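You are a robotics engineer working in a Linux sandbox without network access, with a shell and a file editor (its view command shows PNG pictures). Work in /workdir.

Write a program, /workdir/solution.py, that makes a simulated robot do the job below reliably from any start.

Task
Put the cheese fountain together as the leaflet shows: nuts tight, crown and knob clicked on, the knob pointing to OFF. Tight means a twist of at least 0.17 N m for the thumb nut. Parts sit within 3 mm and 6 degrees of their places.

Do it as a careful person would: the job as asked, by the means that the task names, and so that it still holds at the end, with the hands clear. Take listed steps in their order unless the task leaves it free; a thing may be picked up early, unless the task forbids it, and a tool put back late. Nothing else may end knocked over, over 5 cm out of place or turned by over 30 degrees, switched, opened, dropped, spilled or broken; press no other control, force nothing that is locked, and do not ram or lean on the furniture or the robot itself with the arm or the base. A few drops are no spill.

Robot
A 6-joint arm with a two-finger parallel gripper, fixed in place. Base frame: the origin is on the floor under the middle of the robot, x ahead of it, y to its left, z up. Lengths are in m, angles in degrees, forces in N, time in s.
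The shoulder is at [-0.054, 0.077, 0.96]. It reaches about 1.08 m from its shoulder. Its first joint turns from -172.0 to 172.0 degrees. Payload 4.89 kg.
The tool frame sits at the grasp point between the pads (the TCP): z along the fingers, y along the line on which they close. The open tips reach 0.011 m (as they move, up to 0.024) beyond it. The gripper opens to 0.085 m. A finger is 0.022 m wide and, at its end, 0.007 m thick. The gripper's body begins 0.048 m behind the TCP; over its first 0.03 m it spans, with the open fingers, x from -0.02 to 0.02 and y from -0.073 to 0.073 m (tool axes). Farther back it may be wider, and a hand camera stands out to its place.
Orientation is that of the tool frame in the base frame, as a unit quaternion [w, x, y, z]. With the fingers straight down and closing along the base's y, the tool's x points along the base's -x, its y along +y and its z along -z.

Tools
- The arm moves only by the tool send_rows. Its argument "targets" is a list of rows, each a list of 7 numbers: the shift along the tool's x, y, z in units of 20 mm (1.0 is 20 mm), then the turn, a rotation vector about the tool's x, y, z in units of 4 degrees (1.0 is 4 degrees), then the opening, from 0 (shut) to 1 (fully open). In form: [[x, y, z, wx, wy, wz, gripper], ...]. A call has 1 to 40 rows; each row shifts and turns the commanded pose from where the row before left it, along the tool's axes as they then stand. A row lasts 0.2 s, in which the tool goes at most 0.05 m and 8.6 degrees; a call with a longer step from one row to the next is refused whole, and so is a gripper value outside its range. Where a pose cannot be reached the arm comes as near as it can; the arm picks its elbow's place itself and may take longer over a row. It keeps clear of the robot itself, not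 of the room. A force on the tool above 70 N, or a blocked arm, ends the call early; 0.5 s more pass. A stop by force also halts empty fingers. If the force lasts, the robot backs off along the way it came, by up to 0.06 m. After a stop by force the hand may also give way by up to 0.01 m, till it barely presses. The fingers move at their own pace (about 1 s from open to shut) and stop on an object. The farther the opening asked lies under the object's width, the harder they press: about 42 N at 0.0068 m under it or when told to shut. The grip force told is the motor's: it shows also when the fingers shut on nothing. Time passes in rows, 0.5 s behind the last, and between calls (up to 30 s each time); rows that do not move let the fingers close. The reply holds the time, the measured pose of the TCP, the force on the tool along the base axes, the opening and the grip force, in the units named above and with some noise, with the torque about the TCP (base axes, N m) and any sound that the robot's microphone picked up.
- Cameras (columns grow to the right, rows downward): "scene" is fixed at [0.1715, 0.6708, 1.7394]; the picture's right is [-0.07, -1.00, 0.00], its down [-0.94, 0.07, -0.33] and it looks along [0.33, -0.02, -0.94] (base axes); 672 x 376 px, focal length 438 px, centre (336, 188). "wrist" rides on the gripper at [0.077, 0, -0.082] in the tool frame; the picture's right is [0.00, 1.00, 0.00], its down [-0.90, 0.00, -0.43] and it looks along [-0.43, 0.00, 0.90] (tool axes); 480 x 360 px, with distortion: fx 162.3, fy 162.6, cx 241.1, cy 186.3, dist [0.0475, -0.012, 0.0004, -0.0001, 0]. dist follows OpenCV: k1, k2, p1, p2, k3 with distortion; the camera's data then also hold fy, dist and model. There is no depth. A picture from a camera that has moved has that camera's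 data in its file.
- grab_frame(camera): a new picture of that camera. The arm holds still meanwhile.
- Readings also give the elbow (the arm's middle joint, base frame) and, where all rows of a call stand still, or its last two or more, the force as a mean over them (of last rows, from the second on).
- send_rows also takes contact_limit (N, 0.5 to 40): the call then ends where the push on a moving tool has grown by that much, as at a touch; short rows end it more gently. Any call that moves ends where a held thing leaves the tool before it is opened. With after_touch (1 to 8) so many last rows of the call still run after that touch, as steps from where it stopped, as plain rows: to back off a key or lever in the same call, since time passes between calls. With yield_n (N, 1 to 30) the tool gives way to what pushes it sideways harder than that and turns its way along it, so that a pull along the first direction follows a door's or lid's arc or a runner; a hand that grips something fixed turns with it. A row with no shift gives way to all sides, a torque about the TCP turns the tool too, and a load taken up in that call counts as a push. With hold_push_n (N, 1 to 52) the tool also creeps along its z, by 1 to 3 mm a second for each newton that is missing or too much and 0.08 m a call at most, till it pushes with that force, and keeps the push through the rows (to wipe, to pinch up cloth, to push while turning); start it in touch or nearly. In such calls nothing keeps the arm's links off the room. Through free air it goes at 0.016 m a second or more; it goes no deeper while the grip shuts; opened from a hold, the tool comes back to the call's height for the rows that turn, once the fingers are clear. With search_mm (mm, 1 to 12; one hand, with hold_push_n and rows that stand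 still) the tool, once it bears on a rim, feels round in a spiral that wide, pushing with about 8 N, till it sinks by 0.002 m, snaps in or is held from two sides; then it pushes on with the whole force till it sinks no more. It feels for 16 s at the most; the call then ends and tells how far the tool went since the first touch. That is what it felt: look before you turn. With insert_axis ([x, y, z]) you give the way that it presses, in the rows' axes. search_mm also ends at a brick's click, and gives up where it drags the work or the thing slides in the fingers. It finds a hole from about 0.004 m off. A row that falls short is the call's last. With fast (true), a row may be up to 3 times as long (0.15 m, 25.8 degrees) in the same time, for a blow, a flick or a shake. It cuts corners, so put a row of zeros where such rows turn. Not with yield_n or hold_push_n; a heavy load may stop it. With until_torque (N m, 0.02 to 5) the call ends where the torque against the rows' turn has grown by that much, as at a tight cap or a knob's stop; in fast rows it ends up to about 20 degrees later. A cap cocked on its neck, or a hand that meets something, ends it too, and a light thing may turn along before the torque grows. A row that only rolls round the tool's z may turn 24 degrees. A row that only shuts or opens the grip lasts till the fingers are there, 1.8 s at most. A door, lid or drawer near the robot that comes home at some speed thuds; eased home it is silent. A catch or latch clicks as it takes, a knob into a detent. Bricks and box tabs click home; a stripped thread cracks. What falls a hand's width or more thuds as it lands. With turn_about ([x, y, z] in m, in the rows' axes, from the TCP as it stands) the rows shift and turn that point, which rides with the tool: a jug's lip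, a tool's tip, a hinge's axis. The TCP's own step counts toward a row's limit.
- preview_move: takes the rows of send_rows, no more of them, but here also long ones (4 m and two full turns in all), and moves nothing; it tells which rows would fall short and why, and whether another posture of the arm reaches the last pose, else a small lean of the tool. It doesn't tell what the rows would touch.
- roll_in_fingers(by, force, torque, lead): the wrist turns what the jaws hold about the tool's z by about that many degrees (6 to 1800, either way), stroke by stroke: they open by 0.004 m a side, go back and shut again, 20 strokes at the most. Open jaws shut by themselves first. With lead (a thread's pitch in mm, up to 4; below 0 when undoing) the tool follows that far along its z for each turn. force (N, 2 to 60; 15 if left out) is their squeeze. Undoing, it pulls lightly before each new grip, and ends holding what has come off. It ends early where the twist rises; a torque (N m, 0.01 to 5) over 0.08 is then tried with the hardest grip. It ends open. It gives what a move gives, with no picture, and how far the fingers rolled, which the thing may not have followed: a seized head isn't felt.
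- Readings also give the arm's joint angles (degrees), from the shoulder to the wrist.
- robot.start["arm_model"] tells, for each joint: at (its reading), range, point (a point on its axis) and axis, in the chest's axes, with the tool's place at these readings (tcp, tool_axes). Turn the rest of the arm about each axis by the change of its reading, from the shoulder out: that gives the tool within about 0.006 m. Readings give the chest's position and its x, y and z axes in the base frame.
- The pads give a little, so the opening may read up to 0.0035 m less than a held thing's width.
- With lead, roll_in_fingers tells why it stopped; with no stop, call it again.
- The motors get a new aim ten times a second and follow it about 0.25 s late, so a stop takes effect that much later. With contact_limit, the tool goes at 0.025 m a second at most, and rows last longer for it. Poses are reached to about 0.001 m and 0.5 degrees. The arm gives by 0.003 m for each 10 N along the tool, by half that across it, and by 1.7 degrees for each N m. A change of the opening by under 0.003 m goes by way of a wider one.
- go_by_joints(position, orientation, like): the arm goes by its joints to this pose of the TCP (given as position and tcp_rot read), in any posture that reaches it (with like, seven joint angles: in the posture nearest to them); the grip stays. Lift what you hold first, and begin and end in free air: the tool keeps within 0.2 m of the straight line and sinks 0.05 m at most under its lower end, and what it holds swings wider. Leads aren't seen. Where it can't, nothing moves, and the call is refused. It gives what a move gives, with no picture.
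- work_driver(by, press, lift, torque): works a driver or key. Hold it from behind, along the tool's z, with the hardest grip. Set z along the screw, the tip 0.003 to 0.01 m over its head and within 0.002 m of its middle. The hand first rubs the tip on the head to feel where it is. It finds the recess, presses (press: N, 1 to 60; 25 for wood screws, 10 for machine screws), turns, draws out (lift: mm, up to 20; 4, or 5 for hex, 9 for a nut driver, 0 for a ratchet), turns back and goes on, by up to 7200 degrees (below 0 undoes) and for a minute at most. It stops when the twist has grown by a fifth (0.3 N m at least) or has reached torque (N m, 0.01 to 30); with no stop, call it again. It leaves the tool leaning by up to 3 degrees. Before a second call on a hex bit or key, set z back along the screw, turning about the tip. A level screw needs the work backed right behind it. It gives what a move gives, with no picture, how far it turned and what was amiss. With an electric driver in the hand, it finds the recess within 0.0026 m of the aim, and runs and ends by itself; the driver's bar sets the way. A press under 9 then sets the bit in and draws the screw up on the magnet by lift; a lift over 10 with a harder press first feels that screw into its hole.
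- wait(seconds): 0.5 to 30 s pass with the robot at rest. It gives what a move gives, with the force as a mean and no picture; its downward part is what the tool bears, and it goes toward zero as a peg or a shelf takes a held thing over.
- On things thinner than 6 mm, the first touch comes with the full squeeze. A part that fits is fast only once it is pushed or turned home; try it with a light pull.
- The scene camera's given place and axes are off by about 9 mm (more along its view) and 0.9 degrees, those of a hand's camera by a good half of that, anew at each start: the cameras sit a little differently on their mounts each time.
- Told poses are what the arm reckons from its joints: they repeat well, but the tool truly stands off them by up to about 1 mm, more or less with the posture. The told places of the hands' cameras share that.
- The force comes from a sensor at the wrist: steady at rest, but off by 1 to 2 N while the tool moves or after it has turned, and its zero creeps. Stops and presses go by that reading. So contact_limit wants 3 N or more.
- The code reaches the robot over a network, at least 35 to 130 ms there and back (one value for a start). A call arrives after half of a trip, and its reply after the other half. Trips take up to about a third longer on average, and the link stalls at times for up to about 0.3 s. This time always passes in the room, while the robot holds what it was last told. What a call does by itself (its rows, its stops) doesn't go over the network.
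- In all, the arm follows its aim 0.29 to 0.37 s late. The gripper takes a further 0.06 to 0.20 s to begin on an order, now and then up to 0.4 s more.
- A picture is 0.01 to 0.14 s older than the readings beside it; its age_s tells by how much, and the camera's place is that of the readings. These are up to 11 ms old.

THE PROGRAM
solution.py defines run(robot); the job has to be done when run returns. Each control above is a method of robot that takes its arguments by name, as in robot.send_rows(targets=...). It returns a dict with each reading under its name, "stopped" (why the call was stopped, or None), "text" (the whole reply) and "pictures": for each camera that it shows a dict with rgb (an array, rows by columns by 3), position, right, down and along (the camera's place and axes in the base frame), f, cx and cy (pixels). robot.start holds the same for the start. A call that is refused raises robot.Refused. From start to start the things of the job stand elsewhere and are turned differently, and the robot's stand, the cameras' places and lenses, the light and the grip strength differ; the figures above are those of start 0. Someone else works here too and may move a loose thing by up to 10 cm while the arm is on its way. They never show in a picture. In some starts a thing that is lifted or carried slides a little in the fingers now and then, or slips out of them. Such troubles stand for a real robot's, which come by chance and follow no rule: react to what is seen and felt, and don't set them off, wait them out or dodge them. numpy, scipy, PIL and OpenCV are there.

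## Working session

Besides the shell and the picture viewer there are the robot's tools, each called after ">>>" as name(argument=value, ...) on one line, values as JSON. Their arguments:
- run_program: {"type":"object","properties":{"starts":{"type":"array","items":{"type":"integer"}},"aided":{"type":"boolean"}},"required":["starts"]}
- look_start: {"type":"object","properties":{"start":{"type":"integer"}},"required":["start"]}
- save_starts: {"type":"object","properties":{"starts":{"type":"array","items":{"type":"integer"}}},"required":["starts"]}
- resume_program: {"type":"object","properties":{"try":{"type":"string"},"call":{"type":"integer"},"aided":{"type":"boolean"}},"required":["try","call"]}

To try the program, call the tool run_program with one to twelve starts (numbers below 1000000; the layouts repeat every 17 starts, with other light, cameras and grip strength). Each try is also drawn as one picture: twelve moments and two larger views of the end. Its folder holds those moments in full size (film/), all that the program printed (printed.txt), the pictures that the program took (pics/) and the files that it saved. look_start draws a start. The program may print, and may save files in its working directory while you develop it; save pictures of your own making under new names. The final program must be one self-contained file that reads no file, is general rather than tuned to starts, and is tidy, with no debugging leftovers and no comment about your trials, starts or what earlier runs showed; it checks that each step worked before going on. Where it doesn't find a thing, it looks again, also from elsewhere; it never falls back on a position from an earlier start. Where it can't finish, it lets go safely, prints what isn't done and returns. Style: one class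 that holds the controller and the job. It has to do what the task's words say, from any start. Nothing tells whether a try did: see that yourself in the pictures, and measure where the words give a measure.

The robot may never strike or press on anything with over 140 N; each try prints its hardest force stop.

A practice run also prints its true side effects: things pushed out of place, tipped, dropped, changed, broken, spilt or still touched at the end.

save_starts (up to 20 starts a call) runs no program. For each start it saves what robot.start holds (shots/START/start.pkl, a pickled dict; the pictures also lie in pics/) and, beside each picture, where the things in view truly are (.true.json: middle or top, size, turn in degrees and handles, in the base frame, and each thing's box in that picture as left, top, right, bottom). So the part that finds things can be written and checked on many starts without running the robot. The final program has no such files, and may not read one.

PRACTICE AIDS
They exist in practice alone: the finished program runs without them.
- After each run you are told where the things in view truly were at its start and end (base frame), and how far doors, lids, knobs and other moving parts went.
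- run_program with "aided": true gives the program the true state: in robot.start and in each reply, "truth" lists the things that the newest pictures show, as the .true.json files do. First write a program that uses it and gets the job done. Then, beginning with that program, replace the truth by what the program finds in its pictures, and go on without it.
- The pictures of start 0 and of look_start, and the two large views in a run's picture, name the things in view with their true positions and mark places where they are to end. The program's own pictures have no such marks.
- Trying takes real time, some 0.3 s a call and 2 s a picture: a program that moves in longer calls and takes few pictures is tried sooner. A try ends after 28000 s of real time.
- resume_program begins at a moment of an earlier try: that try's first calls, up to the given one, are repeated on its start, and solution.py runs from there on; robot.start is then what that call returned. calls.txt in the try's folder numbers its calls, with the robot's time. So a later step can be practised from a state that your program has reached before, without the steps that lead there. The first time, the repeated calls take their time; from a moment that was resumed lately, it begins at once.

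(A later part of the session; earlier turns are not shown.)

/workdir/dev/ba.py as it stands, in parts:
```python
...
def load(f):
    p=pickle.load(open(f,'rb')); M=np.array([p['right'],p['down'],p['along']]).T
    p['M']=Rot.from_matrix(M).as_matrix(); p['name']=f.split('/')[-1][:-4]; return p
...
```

```bash
cd /workdir/dev; W=190 ./L 017_start10 "MARK before nut 1" "ERROR" | grep -v "twist<" | sed -n '18,140p' | sed -e 's/<screw_down<mount//; s/<mount//; s/<screw_down//' | cut -c1-175
```

```text
#68 154s sink<insert 9 {'cl': 6} [549.3 711.9 848.8] F [0.0,0.3,0.2] T [0.03,0.01,0.01] w23.9 g31 row 9: CONTACT 
LETGO nut 1 [-0.4 -0.1 6.3]
#69 155s set_opening<let_go<let_go 1 [548.5 712.5 848.8] F [0.39,0.34,-0.21] T [-0.1,0.07,0.06] w38.0 g0 
#70 157s slide<let_go<let_go 8 [548.6 712.4 888.5] F [0.9,0.7,-0.4] T [-0.06,0.15,0.1] w38.0 g0 
 fit see_seated nut [71] [543.3 720.4 819.4] t[0. -0.3] y29.5 s0.55 d [0. -0.1 -0.1]
#72 160s travel 8 [542.4 709.3 873.9] F [0.2,0.9,1.2] T [-0.22,0.03,0.06] w38.0 g0 
#73 161s set_opening<see_nut 1 [542.5 709.3 873.8] F [0.02,0.71,1.38] T [-0.22,0.01,0.05] w38.0 g0 
 fit see_nut nut [74] [543. 720.2 819.2] t[-0. -0.] y-0.0 s0.53 d [-0.3 -0.3 -0.2]
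#75 163s slide 6 {'cl': 4} [542.4 709.3 848.2] F [0.4,0.2,0.5] T [-0.09,0.06,0.03] w38.0 g0 
#76 168s regrip<run_down 13 [552.9 716. 848.7] F [0.68,-0.53,-2.01] T [0.21,0.19,-0.12] w23.9 g12 
#77 171s run_down 13 {'until_torque': 0.12} [537. 710.7 848.] F [-0.2,4.7,2.5] T [-0.35,0.01,0.07] w23.2 g10 
#78 177s regrip<run_down 17 [553.2 715.8 848.7] F [0.72,0.27,0.4] T [-0.04,0.03,0.0] w23.6 g11 
#79 180s run_down 13 {'until_torque': 0.12} [536.8 710.3 847.9] F [-1.3,1.5,1.3] T [-0.33,-0.01,0.03] w23.2 g11 
#80 185s regrip<run_down 17 [552.8 716.4 847.9] F [-0.72,0.76,-0.44] T [0.07,0.03,-0.07] w23.9 g12 
#81 188s run_down 13 {'until_torque': 0.12} [536.8 710.2 847.7] F [-2.7,2.5,2.2] T [-0.52,-0.14,-0.04] w23.2 g10 
#82 190s set_opening<see_nut<run_down 1 [536.9 710.1 848.6] F [-1.24,1.7,1.86] T [-0.32,-0.02,0.0] w37.6 g0 
 fit see_nut nut [83] [542.8 720.1 818.4] t[-0. -0.] y0.0 s0.52 d [-0.2 -0.1 0.]
#84 194s regrip<run_down 16 [553.4 715.9 847.6] F [0.01,0.82,0.28] T [0.01,-0.15,-0.06] w23.9 g11 
#85 198s run_down 14 {'until_torque': 0.12} [537.1 711.1 847.1] F [1.1,4.8,1.5] T [-0.23,0.02,0.05] w23.2 g10 
#86 204s regrip<run_down 16 [552.7 716. 847.7] F [0.57,0.43,-0.3] T [0.11,0.03,-0.08] w23.9 g12 
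#87 207s run_down 14 {'until_torque': 0.12} [542.8 708.7 847.6] F [-0.5,1.3,1.3] T [-0.36,0.11,0.11] w23.2 g9 row 10: the torque grew by the amount asked 
#88 212s regrip<draw_tight 13 [553. 716. 847.8] F [1.16,1.62,0.34] T [-0.04,-0.02,0.06] w24.9 g31 
#89 213s draw_tight 4 [550.2 712.1 847.7] F [2.4,4.9,0.0] T [-0.16,0.07,0.06] w24.9 g31 
#100 223s set_opening<draw_tight 1 [550.2 711.7 847.5] F [0.6,1.56,0.85] T [-0.2,0.0,0.11] w32.9 g0 
TWIST nut 1 0.03
#111 233s screw_down<mount 7 [542.2 708.9 848.] F [0.5,1.5,0.9] T [-0.28,0.07,0.11] w32.9 g0 
#112 234s set_opening<see_nut 1 [542.2 709. 847.9] F [0.58,1.42,0.92] T [-0.26,0.09,0.12] w38.0 g0 
 fit see_nut nut [113] [543.1 720.2 818.] t[-0. -0.] y-0.0 s0.45 d [0.2 0.2 -0.2]
#114 240s regrip<run_down 13 [553.6 715.6 846.5] F [0.57,0.1,0.22] T [-0.09,-0.06,0.0] w23.2 g10 
#115 241s run_down 13 {'until_torque': 0.12} [550.7 711.5 846.5] F [-0.4,-0.8,-0.4] T [-0.12,0.04,0.08] w23.2 g10 row 5: the torque grew by the amount asked 
#116 245s regrip<draw_tight 8 [552.9 715.9 847.] F [0.23,0.62,-0.18] T [-0.13,0.08,0.12] w24.9 g31 
#117 246s draw_tight 4 [550.2 712.2 846.9] F [-1.5,0.8,0.1] T [-0.05,-0.07,0.17] w24.9 g31 
#128 256s set_opening<draw_tight 1 [550.3 712.2 846.9] F [0.82,0.98,-0.02] T [-0.09,0.09,0.14] w32.9 g0 
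TWIST nut 1 0.00
#139 267s screw_down<mount 7 [543. 708.6 848.] F [-0.1,1.3,0.4] T [-0.21,0.0,0.08] w32.9 g0 
#140 268s set_opening<see_nut 1 [543. 708.6 848.] F [-0.09,1.04,0.94] T [-0.19,0.01,0.09] w38.0 g0 
 fit see_nut nut [141] [543.1 719.8 817.7] t[-0. -0.] y0.0 s0.43 d [0. -0.4 -0.3]
#142 272s regrip<run_down 13 [553.7 715.5 847.2] F [0.79,0.89,-0.71] T [0.06,0.1,-0.04] w23.6 g12 
#143 276s run_down 13 {'until_torque': 0.12} [536.8 710.2 846.7] F [-2.9,2.5,3.0] T [-0.43,0.05,0.01] w23.2 g12 
#144 281s regrip<run_down 17 [553.5 715.5 847.1] F [0.46,1.32,0.86] T [0.01,-0.08,-0.06] w23.9 g12 
#145 285s run_down 14 {'until_torque': 0.12} [536.6 710.2 846.6] F [-4.0,-0.2,2.7] T [-0.52,0.12,0.02] w23.2 g10 
#146 290s regrip<run_down 17 [553.3 715.8 846.3] F [-0.14,1.31,0.04] T [-0.06,-0.03,-0.03] w23.9 g12 
#147 294s run_down 14 {'until_torque': 0.12} [536.6 710.1 846.1] F [-3.3,-0.9,1.9] T [-0.41,0.11,0.07] w23.2 g10 
#148 295s set_opening<see_nut<run_down 1 [536.7 710.1 846.1] F [-0.5,1.43,2.26] T [-0.43,0.08,0.05] w37.6 g0 
 fit see_nut nut [149] [542.9 720. 817.3] t[-0. -0.] y0.0 s0.51 d [-0.2 0.2 0.4]
#150 301s regrip<run_down 17 [552.8 715.9 847.4] F [0.31,1.15,0.77] T [0.04,0.11,-0.06] w23.9 g12 
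#151 304s run_down 14 {'until_torque': 0.12} [536.8 710.3 846.8] F [-2.8,2.9,2.7] T [-0.58,-0.02,-0.04] w23.2 g10 
#152 309s regrip<run_down 17 [552.9 715.8 846.7] F [-0.54,0.72,0.29] T [-0.01,-0.17,-0.06] w23.9 g12 
#153 312s run_down 14 {'until_torque': 0.12} [547.1 709.3 846.2] F [0.1,0.8,1.8] T [-0.3,0.07,0.1] w23.2 g10 row 8: the torque grew by the amount asked 
#154 316s regrip<draw_tight 10 [552.8 716.1 846.6] F [1.67,1.48,0.52] T [0.02,0.15,0.03] w23.2 g30 
#155 317s draw_tight 4 [550.2 712.2 846.8] F [2.8,3.7,0.3] T [-0.07,0.2,0.11] w23.2 g31 
#166 327s set_opening<draw_tight 1 [550.3 711.8 846.5] F [1.1,1.5,1.51] T [-0.23,0.0,0.08] w33.3 g0 
TWIST nut 1 0.00
#177 337s screw_down<mount 7 [542.5 708.7 847.] F [0.4,1.8,0.4] T [-0.25,0.06,0.1] w33.3 g0 
#178 338s set_opening<see_nut 1 [542.5 708.7 847.] F [0.31,1.53,0.68] T [-0.23,0.05,0.09] w37.2 g0 
 fit see_nut nut [179] [542.8 719.8 816.8] t[0. -0.] y0.0 s0.44 d [-0. -0.2 -0.2]
#180 343s regrip<run_down 13 [553.7 715.8 846.4] F [2.14,1.54,-0.21] T [-0.09,0.17,0.01] w24.9 g18 
#181 347s run_down 13 {'until_torque': 0.12} [537. 710.5 845.8] F [-2.7,3.4,3.0] T [-0.39,0.19,0.07] w24.9 g18 
#182 352s regrip<run_down 16 [553.8 715.5 846.7] F [0.36,1.08,0.27] T [0.16,-0.2,-0.03] w24.9 g15 
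#183 356s run_down 13 {'until_torque': 0.12} [536.5 710.1 846.5] F [-2.2,2.1,2.8] T [-0.41,0.17,0.15] w24.9 g15 row 13: the torque grew by the amount asked 
#184 361s regrip<draw_tight 17 [553.8 715.7 845.6] F [1.12,0.16,0.4] T [0.0,0.11,0.01] w23.9 g31 
#185 362s draw_tight 4 [550.5 711.6 845.6] F [1.7,1.6,1.2] T [-0.06,-0.17,0.07] w23.6 g30 
#196 373s set_opening<draw_tight 1 [549.7 711.4 844.7] F [1.08,-0.31,0.77] T [-0.12,0.01,0.08] w33.3 g0 
TWIST nut 1 0.01
#207 384s screw_down<mount 7 [542.1 709. 845.4] F [0.5,0.1,1.3] T [-0.14,0.08,0.15] w33.3 g0 
#208 385s set_opening<see_nut 1 [542.2 709. 845.4] F [0.17,0.11,1.62] T [-0.2,0.01,0.11] w37.2 g0 
 fit see_nut nut [209] [542.7 719.8 816.2] t[-0. -0.] y0.0 s0.43 d [-0.1 -0. -0.3]
#210 390s regrip<run_down 13 [553.1 715.9 844.8] F [1.98,1.78,0.36] T [-0.04,-0.04,-0.03] w24.9 g18 
#211 393s run_down 13 {'until_torque': 0.12} [536.7 710.8 844.7] F [1.5,5.5,2.1] T [-0.36,-0.05,0.07] w24.9 g18 
#212 399s regrip<run_down 17 [553.3 715.8 844.2] F [1.79,2.13,-0.2] T [0.0,0.02,-0.06] w24.9 g15 
#213 403s run_down 13 {'until_torque': 0.12} [536.9 710.7 844.1] F [-1.7,2.2,2.6] T [-0.38,0.05,0.03] w24.9 g14 
#214 408s regrip<run_down 17 [552.8 715.9 844.6] F [0.41,-0.17,0.41] T [-0.01,0.0,0.01] w24.3 g15 
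#215 412s run_down 13 {'until_torque': 0.12} [537. 710.7 844.2] F [-0.3,5.9,2.3] T [-0.43,-0.01,-0.01] w23.9 g14 
#216 413s set_opening<see_nut<run_down 1 [536.2 710. 844.4] F [-0.46,2.91,2.39] T [-0.48,0.06,0.02] w37.6 g0 
 fit see_nut nut [217] [542.3 719.9 815.4] t[-0. -0.] y0.0 s0.52 d [-0.4 0.1 -0.1]
#218 418s regrip<run_down 17 [552.5 716.1 844.] F [-0.17,0.73,0.14] T [0.07,-0.07,0.03] w23.2 g12 
#219 421s run_down 13 {'until_torque': 0.12} [537.1 711. 843.5] F [2.1,6.8,1.9] T [-0.31,-0.03,0.05] w23.2 g12 
#220 427s regrip<run_down 17 [552.4 716.1 843.7] F [-0.5,-0.56,0.15] T [0.08,-0.08,-0.06] w23.9 g12 
#221 431s run_down 14 {'until_torque': 0.12} [536.8 710.6 843.1] F [4.5,4.4,2.7] T [-0.49,0.19,0.02] w23.2 g11 
#222 436s regrip<run_down 17 [552.6 715.7 843.2] F [0.42,0.58,0.25] T [-0.09,0.0,0.02] w23.9 g12 
#223 440s run_down 14 {'until_torque': 0.12} [536.8 710.6 842.7] F [4.1,5.6,1.7] T [-0.38,0.08,-0.02] w23.2 g10 
#224 442s set_opening<see_nut<run_down 1 [536.8 710.5 842.8] F [-0.17,1.99,1.55] T [-0.39,0.06,0.01] w37.6 g0 
 fit see_nut nut [225] [542.4 719.4 814.3] t[-0. -0.] y-0.0 s0.51 d [0.1 -0.5 -0.2]
#226 447s regrip<run_down 17 [552.4 715.5 842.9] F [0.34,0.09,-0.18] T [0.05,0.13,0.0] w23.9 g12 
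#227 451s run_down 14 {'until_torque': 0.12} [536.7 709.7 842.6] F [-1.6,1.1,2.7] T [-0.42,0.06,-0.01] w23.2 g10 
#228 457s regrip<run_down 17 [552.2 715.6 843.3] F [-0.54,0.18,1.4] T [-0.05,-0.08,-0.01] w23.9 g12 
#229 460s run_down 14 {'until_torque': 0.12} [536.7 709.9 842.5] F [-0.6,0.4,1.8] T [-0.31,0.04,-0.01] w23.2 g10 
#230 466s regrip<run_down 17 [552. 715.4 842.8] F [-0.29,0.16,-0.23] T [0.05,0.0,0.0] w23.9 g12 
#231 470s run_down 14 {'until_torque': 0.12} [536.7 710.2 841.9] F [2.0,5.2,2.2] T [-0.46,0.14,0.03] w23.2 g10 
#232 471s set_opening<see_nut<run_down 1 [536. 709.5 843.1] F [0.27,3.28,1.3] T [-0.5,0.12,-0.01] w37.6 g0 
 fit see_nut nut [233] [542.5 719.3 813.7] t[-0. -0.] y-0.0 s0.50 d [0. -0.1 0.2]
#234 477s regrip<run_down 17 [552.6 715.1 842.1] F [-0.34,0.13,0.36] T [0.02,-0.08,-0.04] w23.9 g12 
#235 480s run_down 14 {'until_torque': 0.12} [536.6 709.9 841.5] F [3.0,5.1,2.3] T [-0.47,0.1,0.05] w23.2 g10 
#236 486s regrip<run_down 17 [552. 715.4 841.7] F [-0.22,1.42,0.58] T [-0.02,0.01,-0.03] w23.9 g12 
#237 490s run_down 14 {'until_torque': 0.12} [536.6 709.9 841.4] F [0.0,1.9,2.1] T [-0.45,0.11,0.0] w23.2 g10 row 14: the torque grew by the amount asked 
#238 495s regrip<draw_tight 16 [552.8 715. 842.9] F [0.78,1.13,-0.18] T [-0.08,0.03,-0.04] w23.6 g31 
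#239 497s draw_tight 5 [550.3 711.1 843.1] F [2.4,3.0,0.4] T [0.06,-0.01,0.3] w23.2 g31 
#250 507s set_opening<draw_tight 1 [550.1 710.7 843.1] F [1.49,0.95,-0.14] T [-0.06,0.06,0.06] w33.3 g0 
TWIST nut 1 0.09
#261 518s regrip<draw_tight 7 [553.1 714.7 843.6] F [1.01,0.53,-0.07] T [0.03,0.09,-0.01] w24.9 g31 
#262 520s draw_tight 5 [550. 710.6 842.7] F [5.1,3.9,-0.1] T [-0.19,0.12,0.34] w23.2 g30 
#273 530s set_opening<draw_tight 1 [549.6 710.6 843.5] F [1.06,0.61,-1.06] T [-0.15,0.02,0.09] w33.3 g0 
TWIST nut 1 -0.01
#284 540s screw_down<mount 7 [542. 707.6 843.7] F [0.2,1.9,1.2] T [-0.35,-0.01,0.08] w33.3 g0 
#285 541s set_opening<see_nut 1 [542.1 707.7 843.4] F [0.3,1.66,1.56] T [-0.33,0.02,0.09] w37.2 g0 
 fit see_nut nut [286] [542.5 718.6 813.] t[0. -0.] y0.0 s0.45 d [0. -0.7 -0.4]
#287 546s regrip<run_down 13 [553.1 713.9 842.6] F [1.0,1.0,-0.5] T [-0.03,0.1,0.02] w24.9 g18 
#288 547s run_down 14 {'until_torque': 0.12} [552.7 713.5 842.3] F [0.7,0.5,0.1] T [-0.19,0.09,-0.01] w24.9 g18 row 2: the torque grew by the amount asked 
#289 549s regrip<draw_tight 5 [553.6 713.5 842.6] F [-1.64,-2.28,0.17] T [-0.04,-0.04,0.0] w24.9 g31 
#290 551s draw_tight 4 [550.4 709.2 841.6] F [0.6,-3.8,-0.5] T [0.05,-0.09,0.2] w23.2 g30 
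#301 561s set_opening<draw_tight 1 [550.6 710.6 842.6] F [0.11,-0.68,-0.34] T [-0.16,0.03,0.1] w33.3 g0 
TWIST nut 1 0.01
#312 571s screw_down<mount 7 [542.6 707.3 842.9] F [-0.1,2.1,0.3] T [-0.33,-0.01,0.07] w33.3 g0 
#313 572s set_opening<see_nut 1 [542.5 707.4 842.9] F [-0.28,1.67,0.45] T [-0.31,-0.06,0.04] w37.2 g0 
 fit see_nut nut [314] [542.3 718.2 813.] t[0. -0.] y0.0 s0.44 d [-0.2 -0.4 -0.]
#315 574s slide 6 [542.8 707.4 868.3] F [-0.6,1.5,0.8] T [-0.3,-0.06,0.02] w37.2 g0 
 fit see_fountain base [316] [506. 760.4 740.3] t[-0. -0.] y40.5 s0.51 d [0.2 -2.2 0.]
ERROR nut 1 nut 1 does not draw tight on the plate
```

```bash
cd /workdir/dev; grep -l crack ../runs/*/log.txt; for r in 009 010 011 012 013; do echo == $r; W=170 ./L $r | grep -E "until_torque|TRUE thumb" | tail -14 | sed -e 's/<screw_down<mount//; s/<mount//; s/<screw_down//; s/the torque grew by the amount asked/STOP/'; done | cut -c1-150 | tail -60
```

```text
== 009
== 010
== 011
 TRUE thumb nut [0.518,0.714,0.837] yaw 167.0 tilt 1 [0.826,0.848]
 TRUE thumb nut [0.49,0.686,0.821] yaw 124.0 tilt 180 [0.81,0.832]
#103 171s experiment 6 {'until_torque': 0.2} [522.3 704.6 843.8] F [-1.6,0.2,0.9] T [-0.1,-0.23,-0.09] w21.5 g0 
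#105 174s experiment 6 {'until_torque': 0.2} [516. 702.9 843.8] F [-2.4,-0.1,1.5] T [-0.1,-0.27,-0.15] w21.5 g0 
 TRUE thumb nut [0.49,0.686,0.821] yaw 124.0 tilt 180 [0.81,0.832]
 TRUE thumb nut [0.49,0.686,0.821] yaw 124.0 tilt 180 [0.81,0.832]
#115 186s experiment 6 {'until_torque': 0.2} [522.9 704.5 843.3] F [-1.1,0.2,2.0] T [-0.17,-0.18,-0.04] w21.5 g0 
#117 189s experiment 6 {'until_torque': 0.2} [516.2 702.5 843.4] F [-1.8,-0.3,1.0] T [-0.03,-0.2,-0.07] w21.5 g0 
 TRUE thumb nut [0.49,0.686,0.821] yaw 124.0 tilt 180 [0.81,0.832]
 TRUE thumb nut [0.49,0.686,0.821] yaw 124.0 tilt 180 [0.81,0.832]
#126 201s experiment 6 {'until_torque': 0.2} [521.4 702.7 842.4] F [-1.4,0.5,1.3] T [-0.15,-0.21,-0.04] w21.5 g0 
#128 204s experiment 6 {'until_torque': 0.2} [514.4 701. 842.8] F [-2.2,-0.2,1.4] T [-0.09,-0.23,-0.13] w21.5 g0 
 TRUE thumb nut [0.49,0.686,0.821] yaw 124.0 tilt 180 [0.81,0.832]
 TRUE thumb nut [0.491,0.686,0.821] yaw 124.0 tilt 180 [0.81,0.832]
== 012
 TRUE thumb nut [0.494,0.497,0.751] yaw 20.0 tilt 0 [0.74,0.762]
 TRUE thumb nut [0.522,0.718,0.83] yaw 167.0 tilt 0 [0.819,0.841]
 TRUE thumb nut [0.494,0.497,0.751] yaw 20.0 tilt 0 [0.74,0.762]
 TRUE thumb nut [0.522,0.718,0.83] yaw 96.0 tilt 0 [0.819,0.841]
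 TRUE thumb nut [0.494,0.497,0.751] yaw 20.0 tilt 0 [0.74,0.762]
 TRUE thumb nut [0.522,0.718,0.83] yaw 96.0 tilt 0 [0.819,0.841]
 TRUE thumb nut [0.494,0.497,0.751] yaw 20.0 tilt 0 [0.74,0.762]
 TRUE thumb nut [0.521,0.717,0.83] yaw 24.0 tilt 0 [0.819,0.841]
 TRUE thumb nut [0.494,0.497,0.751] yaw 20.0 tilt 0 [0.74,0.762]
 TRUE thumb nut [0.521,0.717,0.83] yaw 24.0 tilt 0 [0.819,0.841]
 TRUE thumb nut [0.494,0.497,0.751] yaw 20.0 tilt 0 [0.74,0.762]
 TRUE thumb nut [0.521,0.715,0.829] yaw -39.0 tilt 0 [0.818,0.84]
 TRUE thumb nut [0.494,0.497,0.751] yaw 20.0 tilt 0 [0.74,0.762]
 TRUE thumb nut [0.521,0.715,0.829] yaw -39.0 tilt 0 [0.818,0.84]
== 013
#373 559s experiment 16 {'until_torque': 0.12} [518.2 707.4 850.5] F [-3.5,-2.5,4.8] T [-0.25,-0.31,-0.18] w24.1 g19 
#387 579s experiment 16 {'until_torque': 0.12} [518.1 707.5 849.4] F [-0.7,-0.5,2.6] T [-0.18,-0.32,-0.14] w24.4 g24 
#401 599s experiment 16 {'until_torque': 0.12} [518.1 707.1 850.4] F [-3.4,-3.2,4.4] T [-0.28,-0.41,-0.22] w24.8 g24 
#415 619s experiment 16 {'until_torque': 0.12} [518. 707.6 850.5] F [-0.9,0.7,4.7] T [-0.14,-0.35,-0.17] w23.3 g15 
#429 639s experiment 16 {'until_torque': 0.12} [518.2 707.6 850.2] F [-0.3,0.1,5.8] T [-0.16,-0.34,-0.17] w24.8 g24 
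#443 659s experiment 16 {'until_torque': 0.12} [518.4 707.8 850.4] F [0.1,1.1,2.3] T [-0.28,-0.34,-0.18] w23.3 g17 
#457 679s experiment 16 {'until_torque': 0.12} [518. 707.3 850.6] F [-1.2,0.4,5.4] T [-0.24,-0.25,-0.12] w24.8 g24 
#471 698s experiment 16 {'until_torque': 0.12} [518. 707.5 849.9] F [0.3,0.4,3.0] T [-0.27,-0.31,-0.19] w24.4 g20 
#485 718s experiment 16 {'until_torque': 0.12} [518. 707.5 850.4] F [-0.5,1.5,5.1] T [-0.31,-0.44,-0.17] w24.1 g18 
#499 738s experiment 16 {'until_torque': 0.12} [518.1 707.4 850.1] F [-0.3,0.9,3.5] T [-0.22,-0.34,-0.17] w24.8 g24 
#513 758s experiment 16 {'until_torque': 0.12} [522.5 707. 850.6] F [0.0,0.6,2.7] T [-0.19,-0.28,-0.19] w23.3 g15 row 10: STOP 
#527 774s experiment 16 {'until_torque': 0.12} [526.3 711.2 848.3] F [1.8,0.1,-1.1] T [0.06,0.08,-0.04] w23.3 g15 row 2: STOP 
#541 791s experiment 16 {'until_torque': 0.12} [526.2 711.3 849.4] F [0.0,-0.2,0.4] T [-0.02,0.0,-0.04] w23.3 g16 row 2: STOP 
#555 809s experiment 16 {'until_torque': 0.12} [526.5 711.2 849.4] F [-1.0,-1.8,1.7] T [0.08,0.05,-0.14] w23.3 g16 row 2: STOP 
```

```bash
cd /workdir/dev; cat > /tmp/t.py <<'E'
import pickle,sys
for run in ('017_start10','017_start5'):
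    R=pickle.load(open(f'../runs/{run}/rec.pkl','rb'))
    out=[]
    for c,tr in sorted(R['truth'].items()):
        if 200<c<700 and tr:
            n=[t for t in tr if t['name']=='thumb nut' and t['centre'][2]>0.8]
            b=[t for t in tr if t['name']=='fountain base']
            if n: out.append((c,n[0]['yaw'],n[0]['centre'][2],b[0]['yaw'] if b else None))
    print(run,out)
print(n[0])
print(R['text'][239])
E
python3 /tmp/t.py
```

```text
017_start10 [(209, -160.0, 0.827, -48.0), (217, -90.0, 0.826, -48.0), (225, -8.0, 0.825, -49.0), (233, 82.0, 0.824, -49.0), (286, -116.0, 0.824, -49.0), (314, -116.0, 0.824, -49.0), (316, -116.0, 0.824, -49.0), (317, -116.0, 0.824, -49.0), (318, -116.0, 0.824, -49.0), (322, -116.0, 0.824, -49.0), (324, -116.0, 0.824, -49.0), (326, -116.0, 0.824, -49.0), (328, -116.0, 0.824, -49.0), (330, -116.0, 0.824, -49.0), (332, -116.0, 0.824, -49.0), (334, -116.0, 0.824, -49.0), (337, -116.0, 0.824, -49.0), (366, -117.0, 0.824, -50.0), (417, -117.0, 0.824, -50.0), (445, -117.0, 0.824, -50.0), (473, -118.0, 0.824, -50.0), (501, -117.0, 0.824, -50.0), (529, -118.0, 0.824, -50.0), (531, -118.0, 0.824, -50.0), (532, -118.0, 0.824, -50.0), (533, -118.0, 0.824, -50.0), (537, -118.0, 0.824, -50.0), (539, -118.0, 0.824, -50.0), (541, -118.0, 0.824, -50.0), (543, -118.0, 0.824, -50.0), (545, -118.0, 0.824, -50.0), (547, -118.0, 0.824, -50.0), (549, -118.0, 0.824, -50.0), (552, -118.0, 0.824, -50.0), (581, -118.0, 0.824, -50.0), (609, -118.0, 0.824, -50.0), (637, -118.0, 0.824, -50.0), (665, -118.0, 0.824, -51.0), (693, -118.0, 0.824, -51.0)]
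017_start5 [(205, 26.0, 0.824, -46.0), (233, 26.0, 0.824, -46.0), (261, 26.0, 0.824, -46.0), (289, 26.0, 0.824, -46.0), (340, 25.0, 0.824, -46.0), (342, 25.0, 0.824, -46.0), (343, 25.0, 0.824, -46.0), (344, 25.0, 0.824, -46.0), (348, 25.0, 0.824, -46.0), (350, 25.0, 0.824, -46.0), (352, 25.0, 0.824, -46.0), (354, 25.0, 0.824, -46.0), (356, 25.0, 0.824, -46.0), (358, 25.0, 0.824, -46.0), (360, 25.0, 0.824, -46.0), (363, 25.0, 0.824, -46.0), (415, 24.0, 0.824, -47.0), (443, 24.0, 0.824, -47.0), (471, 24.0, 0.824, -47.0), (499, 23.0, 0.824, -47.0), (527, 23.0, 0.824, -47.0), (555, 23.0, 0.824, -47.0), (557, 23.0, 0.824, -47.0), (558, 23.0, 0.824, -47.0), (559, 23.0, 0.824, -47.0), (563, 23.0, 0.824, -47.0), (565, 23.0, 0.824, -47.0), (567, 23.0, 0.824, -47.0), (569, 23.0, 0.824, -47.0), (571, 23.0, 0.824, -47.0), (573, 23.0, 0.824, -47.0), (575, 23.0, 0.824, -47.0), (578, 23.0, 0.824, -47.0), (607, 23.0, 0.824, -47.0), (635, 23.0, 0.824, -47.0), (663, 23.0, 0.824, -47.0), (691, 23.0, 0.824, -47.0)]
{'name': 'thumb nut', 'centre': [0.486, 0.613, 0.824], 'size': [0.025, 0.025, 0.022], 'yaw': 23.0, 'tilt': 0, 'foot_top_z': [0.813, 0.835]}
t: 503.2
position: [0.4985, 0.6152, 0.8426]
tcp_rot: [0.009, 0.954, 0.034, -0.298]
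force: [0.6, 3.2, -0.3]
mean force: [1.63, 3.14, -0.56]
wrist_torque: [0.03, -0.08, 0.06]
grip_width: 0.0232
grasp_force: 32.0
joint angles: [38.2, 60.1, 0.0, 41.8, 72.2, 71.2, -150.9]
elbow: [0.345, 0.233, 1.1721]
joints allow a turn about the tool's z of: [320.0, -20.0]
chest position: [0.0001, 0.0001, 0.96]
chest axes: [[1.0, 0.0, -0.0001], [0.0, 1.0, -0.0001], [0.0001, 0.0001, 1.0]]
```

```bash
cd /workdir/dev; for r in 013 014 015_start1 015_start14 015_start2 015_start3; do echo == $r; W=170 ./L $r | grep -E "^#" | grep -E "w2[345]\.[0-9] g[2-5][0-9]" | tail -12 | sed -e 's/<screw_down<mount//; s/<mount//; s/<screw_down//; s/the torque grew by the amount asked/STOP/'; done | cut -c1-150 | tail -70
```

```text
#471 698s experiment 16 {'until_torque': 0.12} [518. 707.5 849.9] F [0.3,0.4,3.0] T [-0.27,-0.31,-0.19] w24.4 g20 
#472 700s force 3 [518. 707.5 849.9] F [-0.14,0.36,2.84] T [-0.25,-0.24,-0.14] w24.4 g20 
#498 735s set_opening 2 [527.7 710.7 850.4] F [-2.54,-3.2,0.71] T [-0.14,0.1,0.0] w24.8 g23 
#499 738s experiment 16 {'until_torque': 0.12} [518.1 707.4 850.1] F [-0.3,0.9,3.5] T [-0.22,-0.34,-0.17] w24.8 g24 
#500 740s force 3 [518.1 707.4 850.1] F [-0.14,1.18,3.68] T [-0.24,-0.3,-0.15] w24.8 g23 
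== 014
#618 870s experiment 2 [525.8 710. 849.3] F [0.9,-0.9,0.9] T [0.2,-0.13,0.36] w23.3 g42 
#626 878s experiment 2 [525.4 709.8 849.5] F [2.0,0.1,0.3] T [0.27,-0.11,0.34] w23.3 g42 
#634 885s experiment 2 [525.2 709.6 849.4] F [0.2,-0.4,0.2] T [-0.06,0.17,0.3] w23.3 g42 
#642 893s experiment 2 [525. 709.4 849.4] F [-0.8,-0.6,1.1] T [-0.04,-0.25,0.37] w23.3 g42 
#650 900s experiment 2 [524.9 709.5 849.2] F [0.6,-0.6,1.7] T [0.0,0.17,0.44] w23.3 g42 
#658 908s experiment 2 [524.6 709.4 849.2] F [1.1,1.0,0.6] T [0.2,0.03,0.4] w23.3 g42 
#666 915s experiment 2 [524.4 709.3 849.2] F [0.8,0.8,0.9] T [0.14,-0.08,0.36] w23.3 g42 
#674 923s experiment 2 [524.2 709. 849.3] F [0.4,0.3,1.0] T [0.15,-0.15,0.46] w23.3 g42 
#682 930s experiment 2 [523.9 708.7 849.3] F [-1.2,-2.1,2.3] T [0.09,-0.22,0.57] w23.7 g41 
#690 938s experiment 2 [523.4 708.6 849.4] F [-1.7,-1.7,1.2] T [0.05,-0.48,0.54] w23.7 g42 
#698 945s experiment 2 [523.1 708.4 849.3] F [0.6,0.9,1.1] T [-0.02,-0.02,0.49] w23.7 g42 
#706 952s experiment 2 [522.9 708.4 849.3] F [-1.0,-1.2,1.9] T [-0.01,-0.26,0.54] w23.7 g42 
== 015_start1
#74 158s set_opening<pick<fetch 2 [378.1 474.1 770.9] F [-0.01,-0.11,0.33] T [0.02,0.02,0.0] w24.4 g40 
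#75 160s slide<pick<fetch 7 [378.1 473.8 805.3] F [0.0,-0.2,-0.7] T [0.09,-0.02,0.0] w24.4 g40 
#77 167s travel<bring 26 [527.4 642.4 872.] F [1.0,-3.0,-3.1] T [0.54,0.29,-0.12] w24.4 g39 
#79 169s slide<bring 5 {'cl': 5} [526.8 641. 861.8] F [0.1,-0.3,-0.1] T [0.05,0.0,0.0] w24.4 g39 
#81 170s slide<bring 2 {'cl': 5} [526.8 641. 859.7] F [0.0,0.3,-0.2] T [-0.03,0.03,0.01] w24.4 g40 
#82 173s sink<insert 8 {'cl': 6} [526.3 641.2 849.4] F [-0.2,0.1,1.0] T [0.04,0.03,0.02] w24.1 g40 row 8: CONTACT 
#91 187s set_opening<pick<fetch 2 [506.5 389.6 770.2] F [-0.15,0.28,0.04] T [-0.03,-0.04,-0.04] w23.1 g40 
#92 189s slide<pick<fetch 7 [506.3 389.4 805.6] F [0.1,0.4,-1.1] T [0.01,-0.05,-0.02] w23.1 g40 
#94 198s travel<bring 34 [434.6 731.9 870.8] F [-1.2,3.6,3.4] T [-0.32,0.03,-0.15] w23.1 g40 
#96 200s slide<bring 5 {'cl': 5} [433.6 730.8 860.7] F [-0.4,-0.2,0.0] T [0.03,-0.04,0.03] w23.1 g40 
#98 202s slide<bring 2 {'cl': 5} [433.5 731.1 859.3] F [-0.1,-0.2,-0.2] T [0.02,-0.02,0.01] w23.1 g40 
#99 204s sink<insert 8 {'cl': 6} [432.7 731.1 849.3] F [-0.4,0.3,0.3] T [-0.02,-0.06,0.03] w23.1 g40 row 8: CONTACT 
== 015_start14
#63 149s set_opening<pick<fetch 2 [262.1 554.9 770.7] F [0.63,0.61,0.61] T [-0.12,0.06,0.01] w25.0 g30 
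#64 151s slide<pick<fetch 7 [261.9 554.8 805.5] F [-0.2,0.2,-0.3] T [-0.01,-0.07,-0.04] w25.0 g29 
#66 158s travel<bring 24 [436.9 671.1 871.3] F [0.6,-0.4,0.1] T [0.05,0.05,-0.02] w25.0 g30 
#68 160s slide<bring 5 {'cl': 5} [436.3 671. 861.5] F [-0.9,0.2,0.2] T [-0.05,-0.13,-0.04] w25.0 g30 
#70 162s slide<bring 2 {'cl': 5} [436.3 670.1 859.5] F [0.0,-0.4,0.2] T [0.03,0.0,-0.02] w25.0 g30 
#71 164s sink<insert 8 {'cl': 6} [436.7 670. 849.7] F [0.8,-0.2,0.0] T [0.01,0.09,0.02] w25.0 g29 row 7: CONTACT 
#80 181s set_opening<pick<fetch 2 [79.3 716.3 771.] F [-0.25,0.07,-0.46] T [0.03,-0.01,-0.02] w24.6 g30 
#81 183s slide<pick<fetch 7 [79.4 716.4 805.3] F [-1.0,-0.3,-1.4] T [0.12,-0.11,-0.1] w24.6 g30 
#83 192s travel<bring 32 [341.6 758.9 871.8] F [0.0,2.1,-1.8] T [-0.32,-0.08,-0.09] w24.6 g30 
#85 194s slide<bring 5 {'cl': 5} [341.5 758.9 862.2] F [0.7,-0.9,0.4] T [0.14,0.12,0.03] w24.6 g29 
#87 195s slide<bring 2 {'cl': 5} [341.5 759.1 859.9] F [-0.6,0.4,-0.2] T [-0.07,-0.09,-0.03] w24.6 g30 
#88 198s sink<insert 8 {'cl': 6} [341.2 759.6 850.1] F [-0.2,-0.4,0.7] T [0.12,-0.02,0.06] w24.6 g30 row 8: CONTACT 
== 015_start2
#75 169s set_opening<pick<fetch 2 [498.9 497.8 772.6] F [0.53,-0.18,-0.51] T [0.07,0.05,0.03] w23.2 g22 
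#76 171s slide<pick<fetch 7 [498.9 497.8 807.3] F [0.5,0.2,-0.5] T [0.0,0.04,-0.01] w23.2 g23 
#78 178s travel<bring 24 [532.3 729.2 873.4] F [0.6,-0.6,1.9] T [-0.09,0.01,-0.07] w23.2 g22 
#80 180s slide<bring 5 {'cl': 5} [531.8 729. 864.1] F [-0.4,0.5,0.2] T [-0.09,-0.07,-0.01] w23.2 g23 
#82 182s slide<bring 2 {'cl': 5} [531.8 729.2 862.1] F [0.0,0.2,-0.5] T [0.01,0.02,0.0] w23.2 g23 
#83 184s sink<insert 8 {'cl': 6} [531.7 729.7 851.5] F [0.3,0.8,0.6] T [0.04,0.08,0.05] w23.2 g23 row 7: CONTACT 
#92 199s set_opening<pick<fetch 2 [602. 484. 772.9] F [-0.44,0.64,0.19] T [-0.03,-0.03,-0.02] w24.8 g23 
#93 201s slide<pick<fetch 7 [602.7 483.8 807.2] F [0.0,-0.4,-1.1] T [0.03,-0.08,0.01] w24.8 g23 
#95 211s travel<bring 35 [436.8 813.6 873.5] F [-0.1,0.4,0.1] T [-0.06,-0.01,-0.04] w24.8 g23 
#97 213s slide<bring 5 {'cl': 5} [436. 812.3 863.7] F [0.0,-0.5,-0.2] T [0.06,0.0,0.03] w24.8 g23 
#99 214s slide<bring 2 {'cl': 5} [435.9 812.8 861.4] F [-0.3,0.1,-0.3] T [-0.01,-0.05,0.0] w24.8 g23 
#100 216s sink<insert 8 {'cl': 6} [435.6 813.1 852.1] F [0.3,0.3,0.6] T [-0.05,0.02,-0.01] w24.8 g23 row 7: CONTACT 
== 015_start3
#62 148s set_opening<pick<fetch 2 [329.1 573.2 771.1] F [0.16,-0.04,-0.12] T [0.04,0.02,0.02] w23.9 g28 
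#63 150s slide<pick<fetch 7 [329.1 573.2 806.3] F [0.6,-0.2,-0.8] T [0.07,0.05,0.02] w23.9 g28 
#65 156s travel<bring 22 [525. 709.4 872.6] F [0.2,0.8,-1.2] T [-0.04,0.02,0.0] w23.9 g27 
#67 158s slide<bring 5 {'cl': 5} [524.9 710.6 862.3] F [-0.1,-0.1,0.0] T [0.01,-0.03,-0.01] w23.9 g27 
#69 160s slide<bring 2 {'cl': 5} [524.9 710.7 860.2] F [0.1,0.3,-0.2] T [-0.03,0.01,0.02] w23.9 g28 
#70 162s sink<insert 9 {'cl': 6} [524.9 710.4 850.2] F [-0.5,0.3,0.7] T [-0.06,-0.07,-0.02] w23.1 g28 row 9: CONTACT 
#79 177s set_opening<pick<fetch 2 [610.4 496.7 770.8] F [0.01,0.13,-0.34] T [-0.02,0.0,0.0] w24.8 g28 
#80 179s slide<pick<fetch 7 [610.2 497.4 805.9] F [0.0,-0.1,-0.8] T [0.04,-0.05,-0.01] w24.8 g28 
#82 189s travel<bring 34 [431.9 799.2 871.9] F [0.2,-0.8,-0.2] T [0.1,0.06,0.05] w24.4 g28 
#84 191s slide<bring 5 {'cl': 5} [431.4 799. 861.5] F [-0.2,0.3,0.4] T [-0.03,0.0,-0.03] w24.4 g28 
#86 192s slide<bring 2 {'cl': 5} [431.5 798.9 859.7] F [0.2,0.1,-0.3] T [-0.01,0.01,0.0] w24.4 g28 
#87 194s sink<insert 8 {'cl': 6} [431.1 798.4 849.7] F [0.5,-0.1,0.7] T [0.03,0.03,0.0] w24.4 g28 row 7: CONTACT 
```

```bash
cd /workdir/dev; W=160 ./L 017_start5 "MARK before knob" "CHECK knob" | grep -v -E "look_round|fit confirm (cup|nut|small)" | sed -e 's/<mount//g; s/<pick<fetch//' | awk 'NR<42 || NR>78' | cut -c1-140 | head -120
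```

```text
== MARK before knob 1474
#1475 2096s travel 17 [468.9 295.5 810.] F [-0.5,-0.2,0.6] T [0.01,-0.05,-0.01] w41.6 g0 
 fit confirm knob [1476] [472.4 299.2 740.1] t[-0. -0.] y50.0 s0.59 d [0.2 -0.3 -0.]
 fit confirm knob [1476] [472.4 299.2 740.1] t[-0. -0.] y50.0 s0.59 d [0. 0. -0.]
#1477 2098s slide 8 {'cl': 4} [468.5 295. 770.7] F [-0.3,-0.2,0.2] T [-0.03,-0.04,0.0] w41.6 g0 
 fit confirm knob [1478] [472.3 299.2 740.1] t[-0. -0.] y50.0 s0.57 d [-0.1 0. -0.]
 fit confirm knob [1476,1478] [472.4 299.3 740.] t[-0. -0.] y49.5 s0.63 d [0.1 0. -0.1]
#1479 2100s slide 2 [469.8 295.5 768.5] F [-0.5,-0.3,0.4] T [0.01,-0.08,0.0] w41.6 g0 
#1480 2101s set_opening 2 [470. 296.6 768.6] F [-0.33,-0.43,0.27] T [0.02,-0.1,-0.01] w30.0 g32 
#1481 2103s slide 7 [470.7 296.6 798.4] F [-0.3,-0.2,-0.8] T [0.02,-0.08,-0.03] w30.0 g32 
 fit see_held knob [1482] [473.2 299.2 769.7] t[-0. -0.6] y49.9 s0.37 d [0.3 -0.1 -0.1]
#1483 2108s travel<bring 15 [349.5 550.2 835.2] F [0.1,-0.4,-0.1] T [-0.02,-0.02,-0.01] w30.0 g32 
 fit see_held knob [1484] [352.1 552.4 806.7] t[0.2 0.1] y48.2 s0.27 d [0.2 0. 0.2]
 fit see_fountain base [1484] [442.7 653.8 740.2] t[-0. 0.] y48.8 s0.36 d [0.5 1. -0.1]
 fit see_fountain base [1484] [442.8 653.8 740.2] t[-0. 0.] y48.8 s0.35 d [-0.7 0.7 -0.1]
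#1485 2110s slide<bring 5 {'cl': 5} [350.7 550.2 825.2] F [-0.2,0.3,0.5] T [-0.03,-0.04,0.02] w30.0 g32 
 fit see_held knob [1486] [353.3 552.2 796.5] t[-0.1 -0.2] y48.7 s0.28 d [0. -0.1 -0.2]
 fit see_fountain base [1484,1486] [442.5 654.1 740.1] t[-0. 0.] y49.0 s0.44 d [-0.1 0.3 -0.1]
#1487 2112s slide<bring 2 {'cl': 5} [351.2 550.4 824.9] F [0.0,-0.7,0.3] T [0.06,-0.04,-0.01] w30.0 g32 row 2: CONTACT 
#1488 2113s centre_on<insert 1 [352.3 551.9 824.7] F [0.1,-0.5,-0.3] T [0.05,0.01,-0.01] w30.0 g32 
#1489 2114s sink<insert 11 {'cl': 6} [352.3 552.2 824.5] F [0.3,0.3,0.4] T [-0.03,0.03,-0.01] w30.0 g32 row 3: CONTACT 
#1490 2115s insert 1 [351. 551.6 827.5] F [-0.4,-0.1,-0.2] T [-0.01,-0.06,-0.06] w30.0 g32 
#1491 2116s centre_on<insert 1 [352.9 552.6 826.7] F [0.0,0.5,-0.3] T [-0.06,0.03,-0.02] w30.0 g31 
#1492 2117s sink<insert 12 {'cl': 6} [353.3 553.2 824.5] F [0.5,0.2,0.6] T [-0.01,0.02,0.0] w30.0 g32 row 5: CONTACT 
#1493 2118s insert 1 [352.2 552.2 824.6] F [0.5,0.3,0.3] T [-0.02,0.0,0.0] w30.0 g32 
#1494 2119s sink<insert 11 {'cl': 6} [352.4 552.6 824.4] F [-0.5,0.3,0.9] T [0.08,-0.03,0.01] w30.0 g32 row 3: CONTACT 
#1495 2120s insert 1 [350.9 551.6 826.6] F [0.0,-0.3,-0.5] T [0.04,0.02,-0.03] w30.0 g32 
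#1496 2121s centre_on<insert 1 [351.2 553.4 826.7] F [-0.2,-0.5,-0.2] T [0.03,-0.02,-0.02] w30.0 g32 
#1497 2122s centre_on<insert 1 [352.1 553.1 826.4] F [-0.5,0.0,0.0] T [-0.03,-0.05,-0.02] w30.0 g32 
#1498 2124s sink<insert 12 {'cl': 6} [352.6 553.8 824.4] F [0.3,-0.4,1.0] T [0.09,-0.03,0.02] w30.0 g32 row 4: CONTACT 
#1499 2124s insert 1 [351.2 553. 824.7] F [0.1,-0.1,0.6] T [0.08,0.0,0.01] w30.0 g31 
#1500 2126s sink<insert 11 {'cl': 6} [351.5 553.5 824.6] F [0.2,0.2,0.7] T [-0.03,-0.01,0.0] w30.0 g32 row 4: CONTACT 
#1501 2127s insert 1 [350.3 552.7 826.5] F [0.3,0.0,-0.3] T [-0.04,0.03,-0.01] w30.0 g32 
#1502 2127s centre_on<insert 1 [351.3 552.4 826.5] F [0.2,0.4,-0.3] T [-0.05,0.01,-0.01] w30.0 g32 
#1503 2128s centre_on<insert 1 [352.4 552.5 826.6] F [0.1,0.1,-0.4] T [-0.04,-0.01,-0.04] w30.0 g32 
#1504 2130s sink<insert 12 {'cl': 6} [352.5 553. 824.6] F [0.3,0.0,0.8] T [0.0,-0.02,0.01] w30.0 g32 row 5: CONTACT 
#1505 2131s insert 1 [351.5 552.2 824.8] F [0.3,-0.2,0.5] T [0.05,0.0,0.0] w30.0 g32 
#1506 2132s sink<insert 11 {'cl': 6} [351.7 552.7 824.6] F [0.0,0.0,1.1] T [-0.03,-0.04,-0.03] w30.0 g32 row 3: CONTACT 
#1507 2133s insert 1 [350.2 550.9 825.9] F [-0.2,0.4,0.4] T [-0.04,-0.01,0.0] w30.0 g32 
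#1508 2134s centre_on<insert 1 [353.6 553.2 825.8] F [-0.8,0.0,0.1] T [-0.12,-0.07,0.0] w30.0 g32 
#1509 2135s sink<insert 12 {'cl': 6} [353.2 553.2 824.5] F [0.2,-0.2,1.0] T [0.02,-0.02,0.02] w30.0 g32 row 5: CONTACT 
#1547 2174s insert 1 [349.1 553.1 826.] F [-0.1,-0.6,-0.2] T [0.04,-0.04,0.0] w30.0 g32 
#1548 2175s centre_on<insert 1 [354.7 554.3 826.5] F [-0.8,-0.3,0.0] T [0.0,-0.1,0.0] w30.0 g32 
#1549 2176s centre_on<insert 1 [355. 555.4 826.3] F [-0.4,-0.4,0.3] T [-0.01,-0.08,0.0] w30.0 g32 
#1550 2177s sink<insert 12 {'cl': 6} [354.6 555.6 824.1] F [0.5,-0.1,0.8] T [0.03,0.05,0.02] w30.0 g32 row 5: CONTACT 
#1551 2178s insert 1 [352.5 554.3 824.2] F [0.9,0.2,0.4] T [0.0,0.05,-0.01] w30.0 g32 
#1552 2179s sink<insert 11 {'cl': 6} [352.5 554.3 824.1] F [0.8,0.1,1.0] T [0.03,0.05,-0.01] w30.0 g32 row 3: CONTACT 
#1553 2180s insert 1 [350.1 553.6 826.3] F [0.6,-0.3,-0.2] T [0.04,0.07,0.02] w30.0 g32 
#1554 2181s centre_on<insert 1 [354.8 556. 826.4] F [0.3,-0.3,0.0] T [0.05,-0.02,0.04] w30.0 g32 
#1555 2182s centre_on<insert 1 [356. 556.9 826.3] F [-0.6,-1.3,0.2] T [-0.01,-0.02,0.03] w30.0 g32 
#1556 2183s sink<insert 12 {'cl': 6} [355.9 557.1 823.8] F [-0.2,0.4,0.5] T [-0.05,-0.01,-0.02] w30.0 g32 row 4: CONTACT 
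#1557 2184s insert 1 [353.9 556.7 824.3] F [0.2,0.2,0.5] T [0.0,-0.01,-0.04] w30.0 g32 
#1558 2186s sink<insert 11 {'cl': 6} [353.9 556.7 824.1] F [0.0,0.4,0.9] T [-0.03,-0.04,0.0] w30.0 g32 row 3: CONTACT 
#1559 2186s insert 1 [351.6 556. 825.8] F [0.3,0.2,0.3] T [-0.06,0.03,0.01] w30.0 g32 
ERROR knob the knob does not go onto its seat
 TRUE fountain base [0.426,0.635,0.789] yaw -41.0 tilt 0 [0.74,0.838]
 TRUE heat knob [0.353,0.554,0.806] yaw -36.0 tilt 18 [0.792,0.821]
== MARK error1561 1561
 fit see_held knob [1562] [353.1 551.8 797.6] t[3. 14.] y54.5 s0.33 d [0.1 -0. 0.4]
#1563 2190s travel<put_down<stand_back 15 [467.9 295.9 800.1] F [0.4,0.1,0.5] T [-0.02,0.08,0.04] w30.0 g32 
 fit see_held knob [1564] [471. 298.1 772.] t[1.1 1.7] y50.1 s0.37 d [0. -0.1 0.1]
#1565 2193s slide<put_down<stand_back 6 {'cl': 5} [467.7 295.5 776.] F [-0.1,0.0,-0.1] T [-0.01,0.0,0.01] w30.0 g32 
#1566 2194s sink<put_down<stand_back 6 {'cl': 4} [467.7 295.6 768.9] F [-0.3,0.2,-0.5] T [-0.02,-0.08,-0.04] w30.0 g32 row 6: CONTACT 
LETGO knob [-120.9 -253. -39.4]
#1567 2196s set_opening<let_go<let_go 1 [467.5 294.7 768.9] F [-0.24,0.09,-0.61] T [0.01,-0.06,-0.03] w42.0 g0 
#1568 2198s slide<let_go<let_go 8 [467.6 295.5 809.3] F [0.0,0.1,-0.9] T [0.04,-0.01,-0.04] w42.0 g0 
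 fit see_fountain base [1570,1572,1574,1576,1578,1580,1582] [441.8 653. 740.1] t[-0. 0.] y48.8 s0.47 d [-0.7 -1. -0.]
 fit confirm knob [1570,1572,1574,1576,1578,1580,1582] [470.6 298.6 740.9] t[0.4 0.5] y50.1 s0.59 d [-0.5 0.2 -0.]
#1583 2234s travel 14 [466.9 295.1 809.3] F [0.2,-0.2,-0.2] T [0.01,0.04,0.0] w41.6 g0 
 fit confirm knob [1584] [470.3 297.7 740.8] t[0.4 0.5] y50.1 s0.59 d [-0.3 -0.9 -0.]
 fit confirm knob [1584] [470.3 297.7 740.8] t[0.4 0.5] y49.1 s0.59 d [0. 0. -0.]
#1585 2237s slide 8 {'cl': 4} [466.6 294. 769.5] F [-0.5,-0.2,0.2] T [0.04,-0.11,-0.02] w41.6 g0 
 fit confirm knob [1586] [470.5 297.3 740.7] t[0.4 0.5] y49.1 s0.57 d [0.2 -0.4 -0.1]
 fit confirm knob [1584,1586] [470.6 297.6 740.5] t[0.4 0.5] y49.6 s0.62 d [0.1 0.3 -0.2]
#1587 2238s slide 2 [467.8 294.9 769.2] F [-0.3,0.0,0.3] T [0.01,-0.07,-0.01] w41.6 g0 
#1588 2240s set_opening 2 [467.8 294.9 769.2] F [-0.14,-0.08,0.24] T [0.06,-0.03,-0.01] w30.0 g32 
#1589 2242s slide 7 [467.9 294.9 799.1] F [-0.1,0.2,-0.5] T [0.0,-0.04,-0.02] w30.0 g32 
 fit see_held knob [1590] [471. 298.1 770.8] t[-0.2 -0.1] y50.6 s0.35 d [0.5 0.3 0.4]
#1591 2249s travel<bring 14 [348.9 548.5 831.6] F [-0.5,-0.3,0.0] T [0.06,-0.09,-0.05] w30.0 g32 
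 fit see_held knob [1592] [352.2 551.3 803.5] t[-0.2 0.3] y48.8 s0.30 d [0.2 0.1 0.2]
 fit see_fountain base [1592] [442.8 653.8 740.] t[-0. 0.] y48.9 s0.46 d [0.9 0.8 -0.]
#1593 2251s slide<bring 5 {'cl': 5} [350.1 549.5 821.2] F [-0.2,-0.1,0.1] T [0.03,-0.03,0.0] w30.0 g32 
 fit see_held knob [1594] [353.1 552.2 793.] t[0.1 -0.] y49.4 s0.30 d [0. -0.2 -0.]
 fit see_fountain base [1592,1594] [442.8 654.1 740.] t[-0. 0.] y49.0 s0.49 d [0. 0.3 -0.1]
#1595 2252s slide<bring 2 {'cl': 5} [350.3 549.6 819.2] F [0.2,0.1,0.0] T [0.0,0.03,0.02] w30.0 g32 
#1596 2253s centre_on<insert 1 [351.6 551.3 819.4] F [0.0,-0.1,-0.2] T [-0.01,-0.01,0.0] w30.0 g32 
#1597 2254s centre_on<insert 1 [352.7 551.1 819.3] F [0.1,0.0,-0.2] T [-0.02,0.02,0.0] w30.0 g31 
#1598 2256s sink<insert 9 {'cl': 6} [351.7 550.7 808.5] F [0.3,-0.6,0.9] T [0.07,0.04,0.02] w30.0 g32 row 9: CONTACT {'heard': 'snap'}
LETGO knob [-1. 0.2 0.1]
#1599 2258s set_opening<let_go<let_go 1 [351.9 551.6 808.3] F [0.65,-0.46,0.28] T [0.02,0.08,0.01] w42.0 g0 
#1600 2261s slide<let_go<let_go 8 [352.5 551.6 848.8] F [0.1,0.1,-0.4] T [0.01,-0.01,-0.02] w42.0 g0 
 fit see_seated knob [1601] [354.5 552.9 780.9] t[0.1 0.1] y49.4 s0.55 d [-0.1 -0.2 0.6]
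 TRUE fountain base [0.426,0.635,0.789] yaw -41.0 tilt 0 [0.74,0.838]
 TRUE heat knob [0.355,0.554,0.789] yaw -41.0 tilt 0 [0.78,0.798]
CHECK knob True 2261s [-1.2 0.1 0.8] t[0.1 -0.] y-0.1
```

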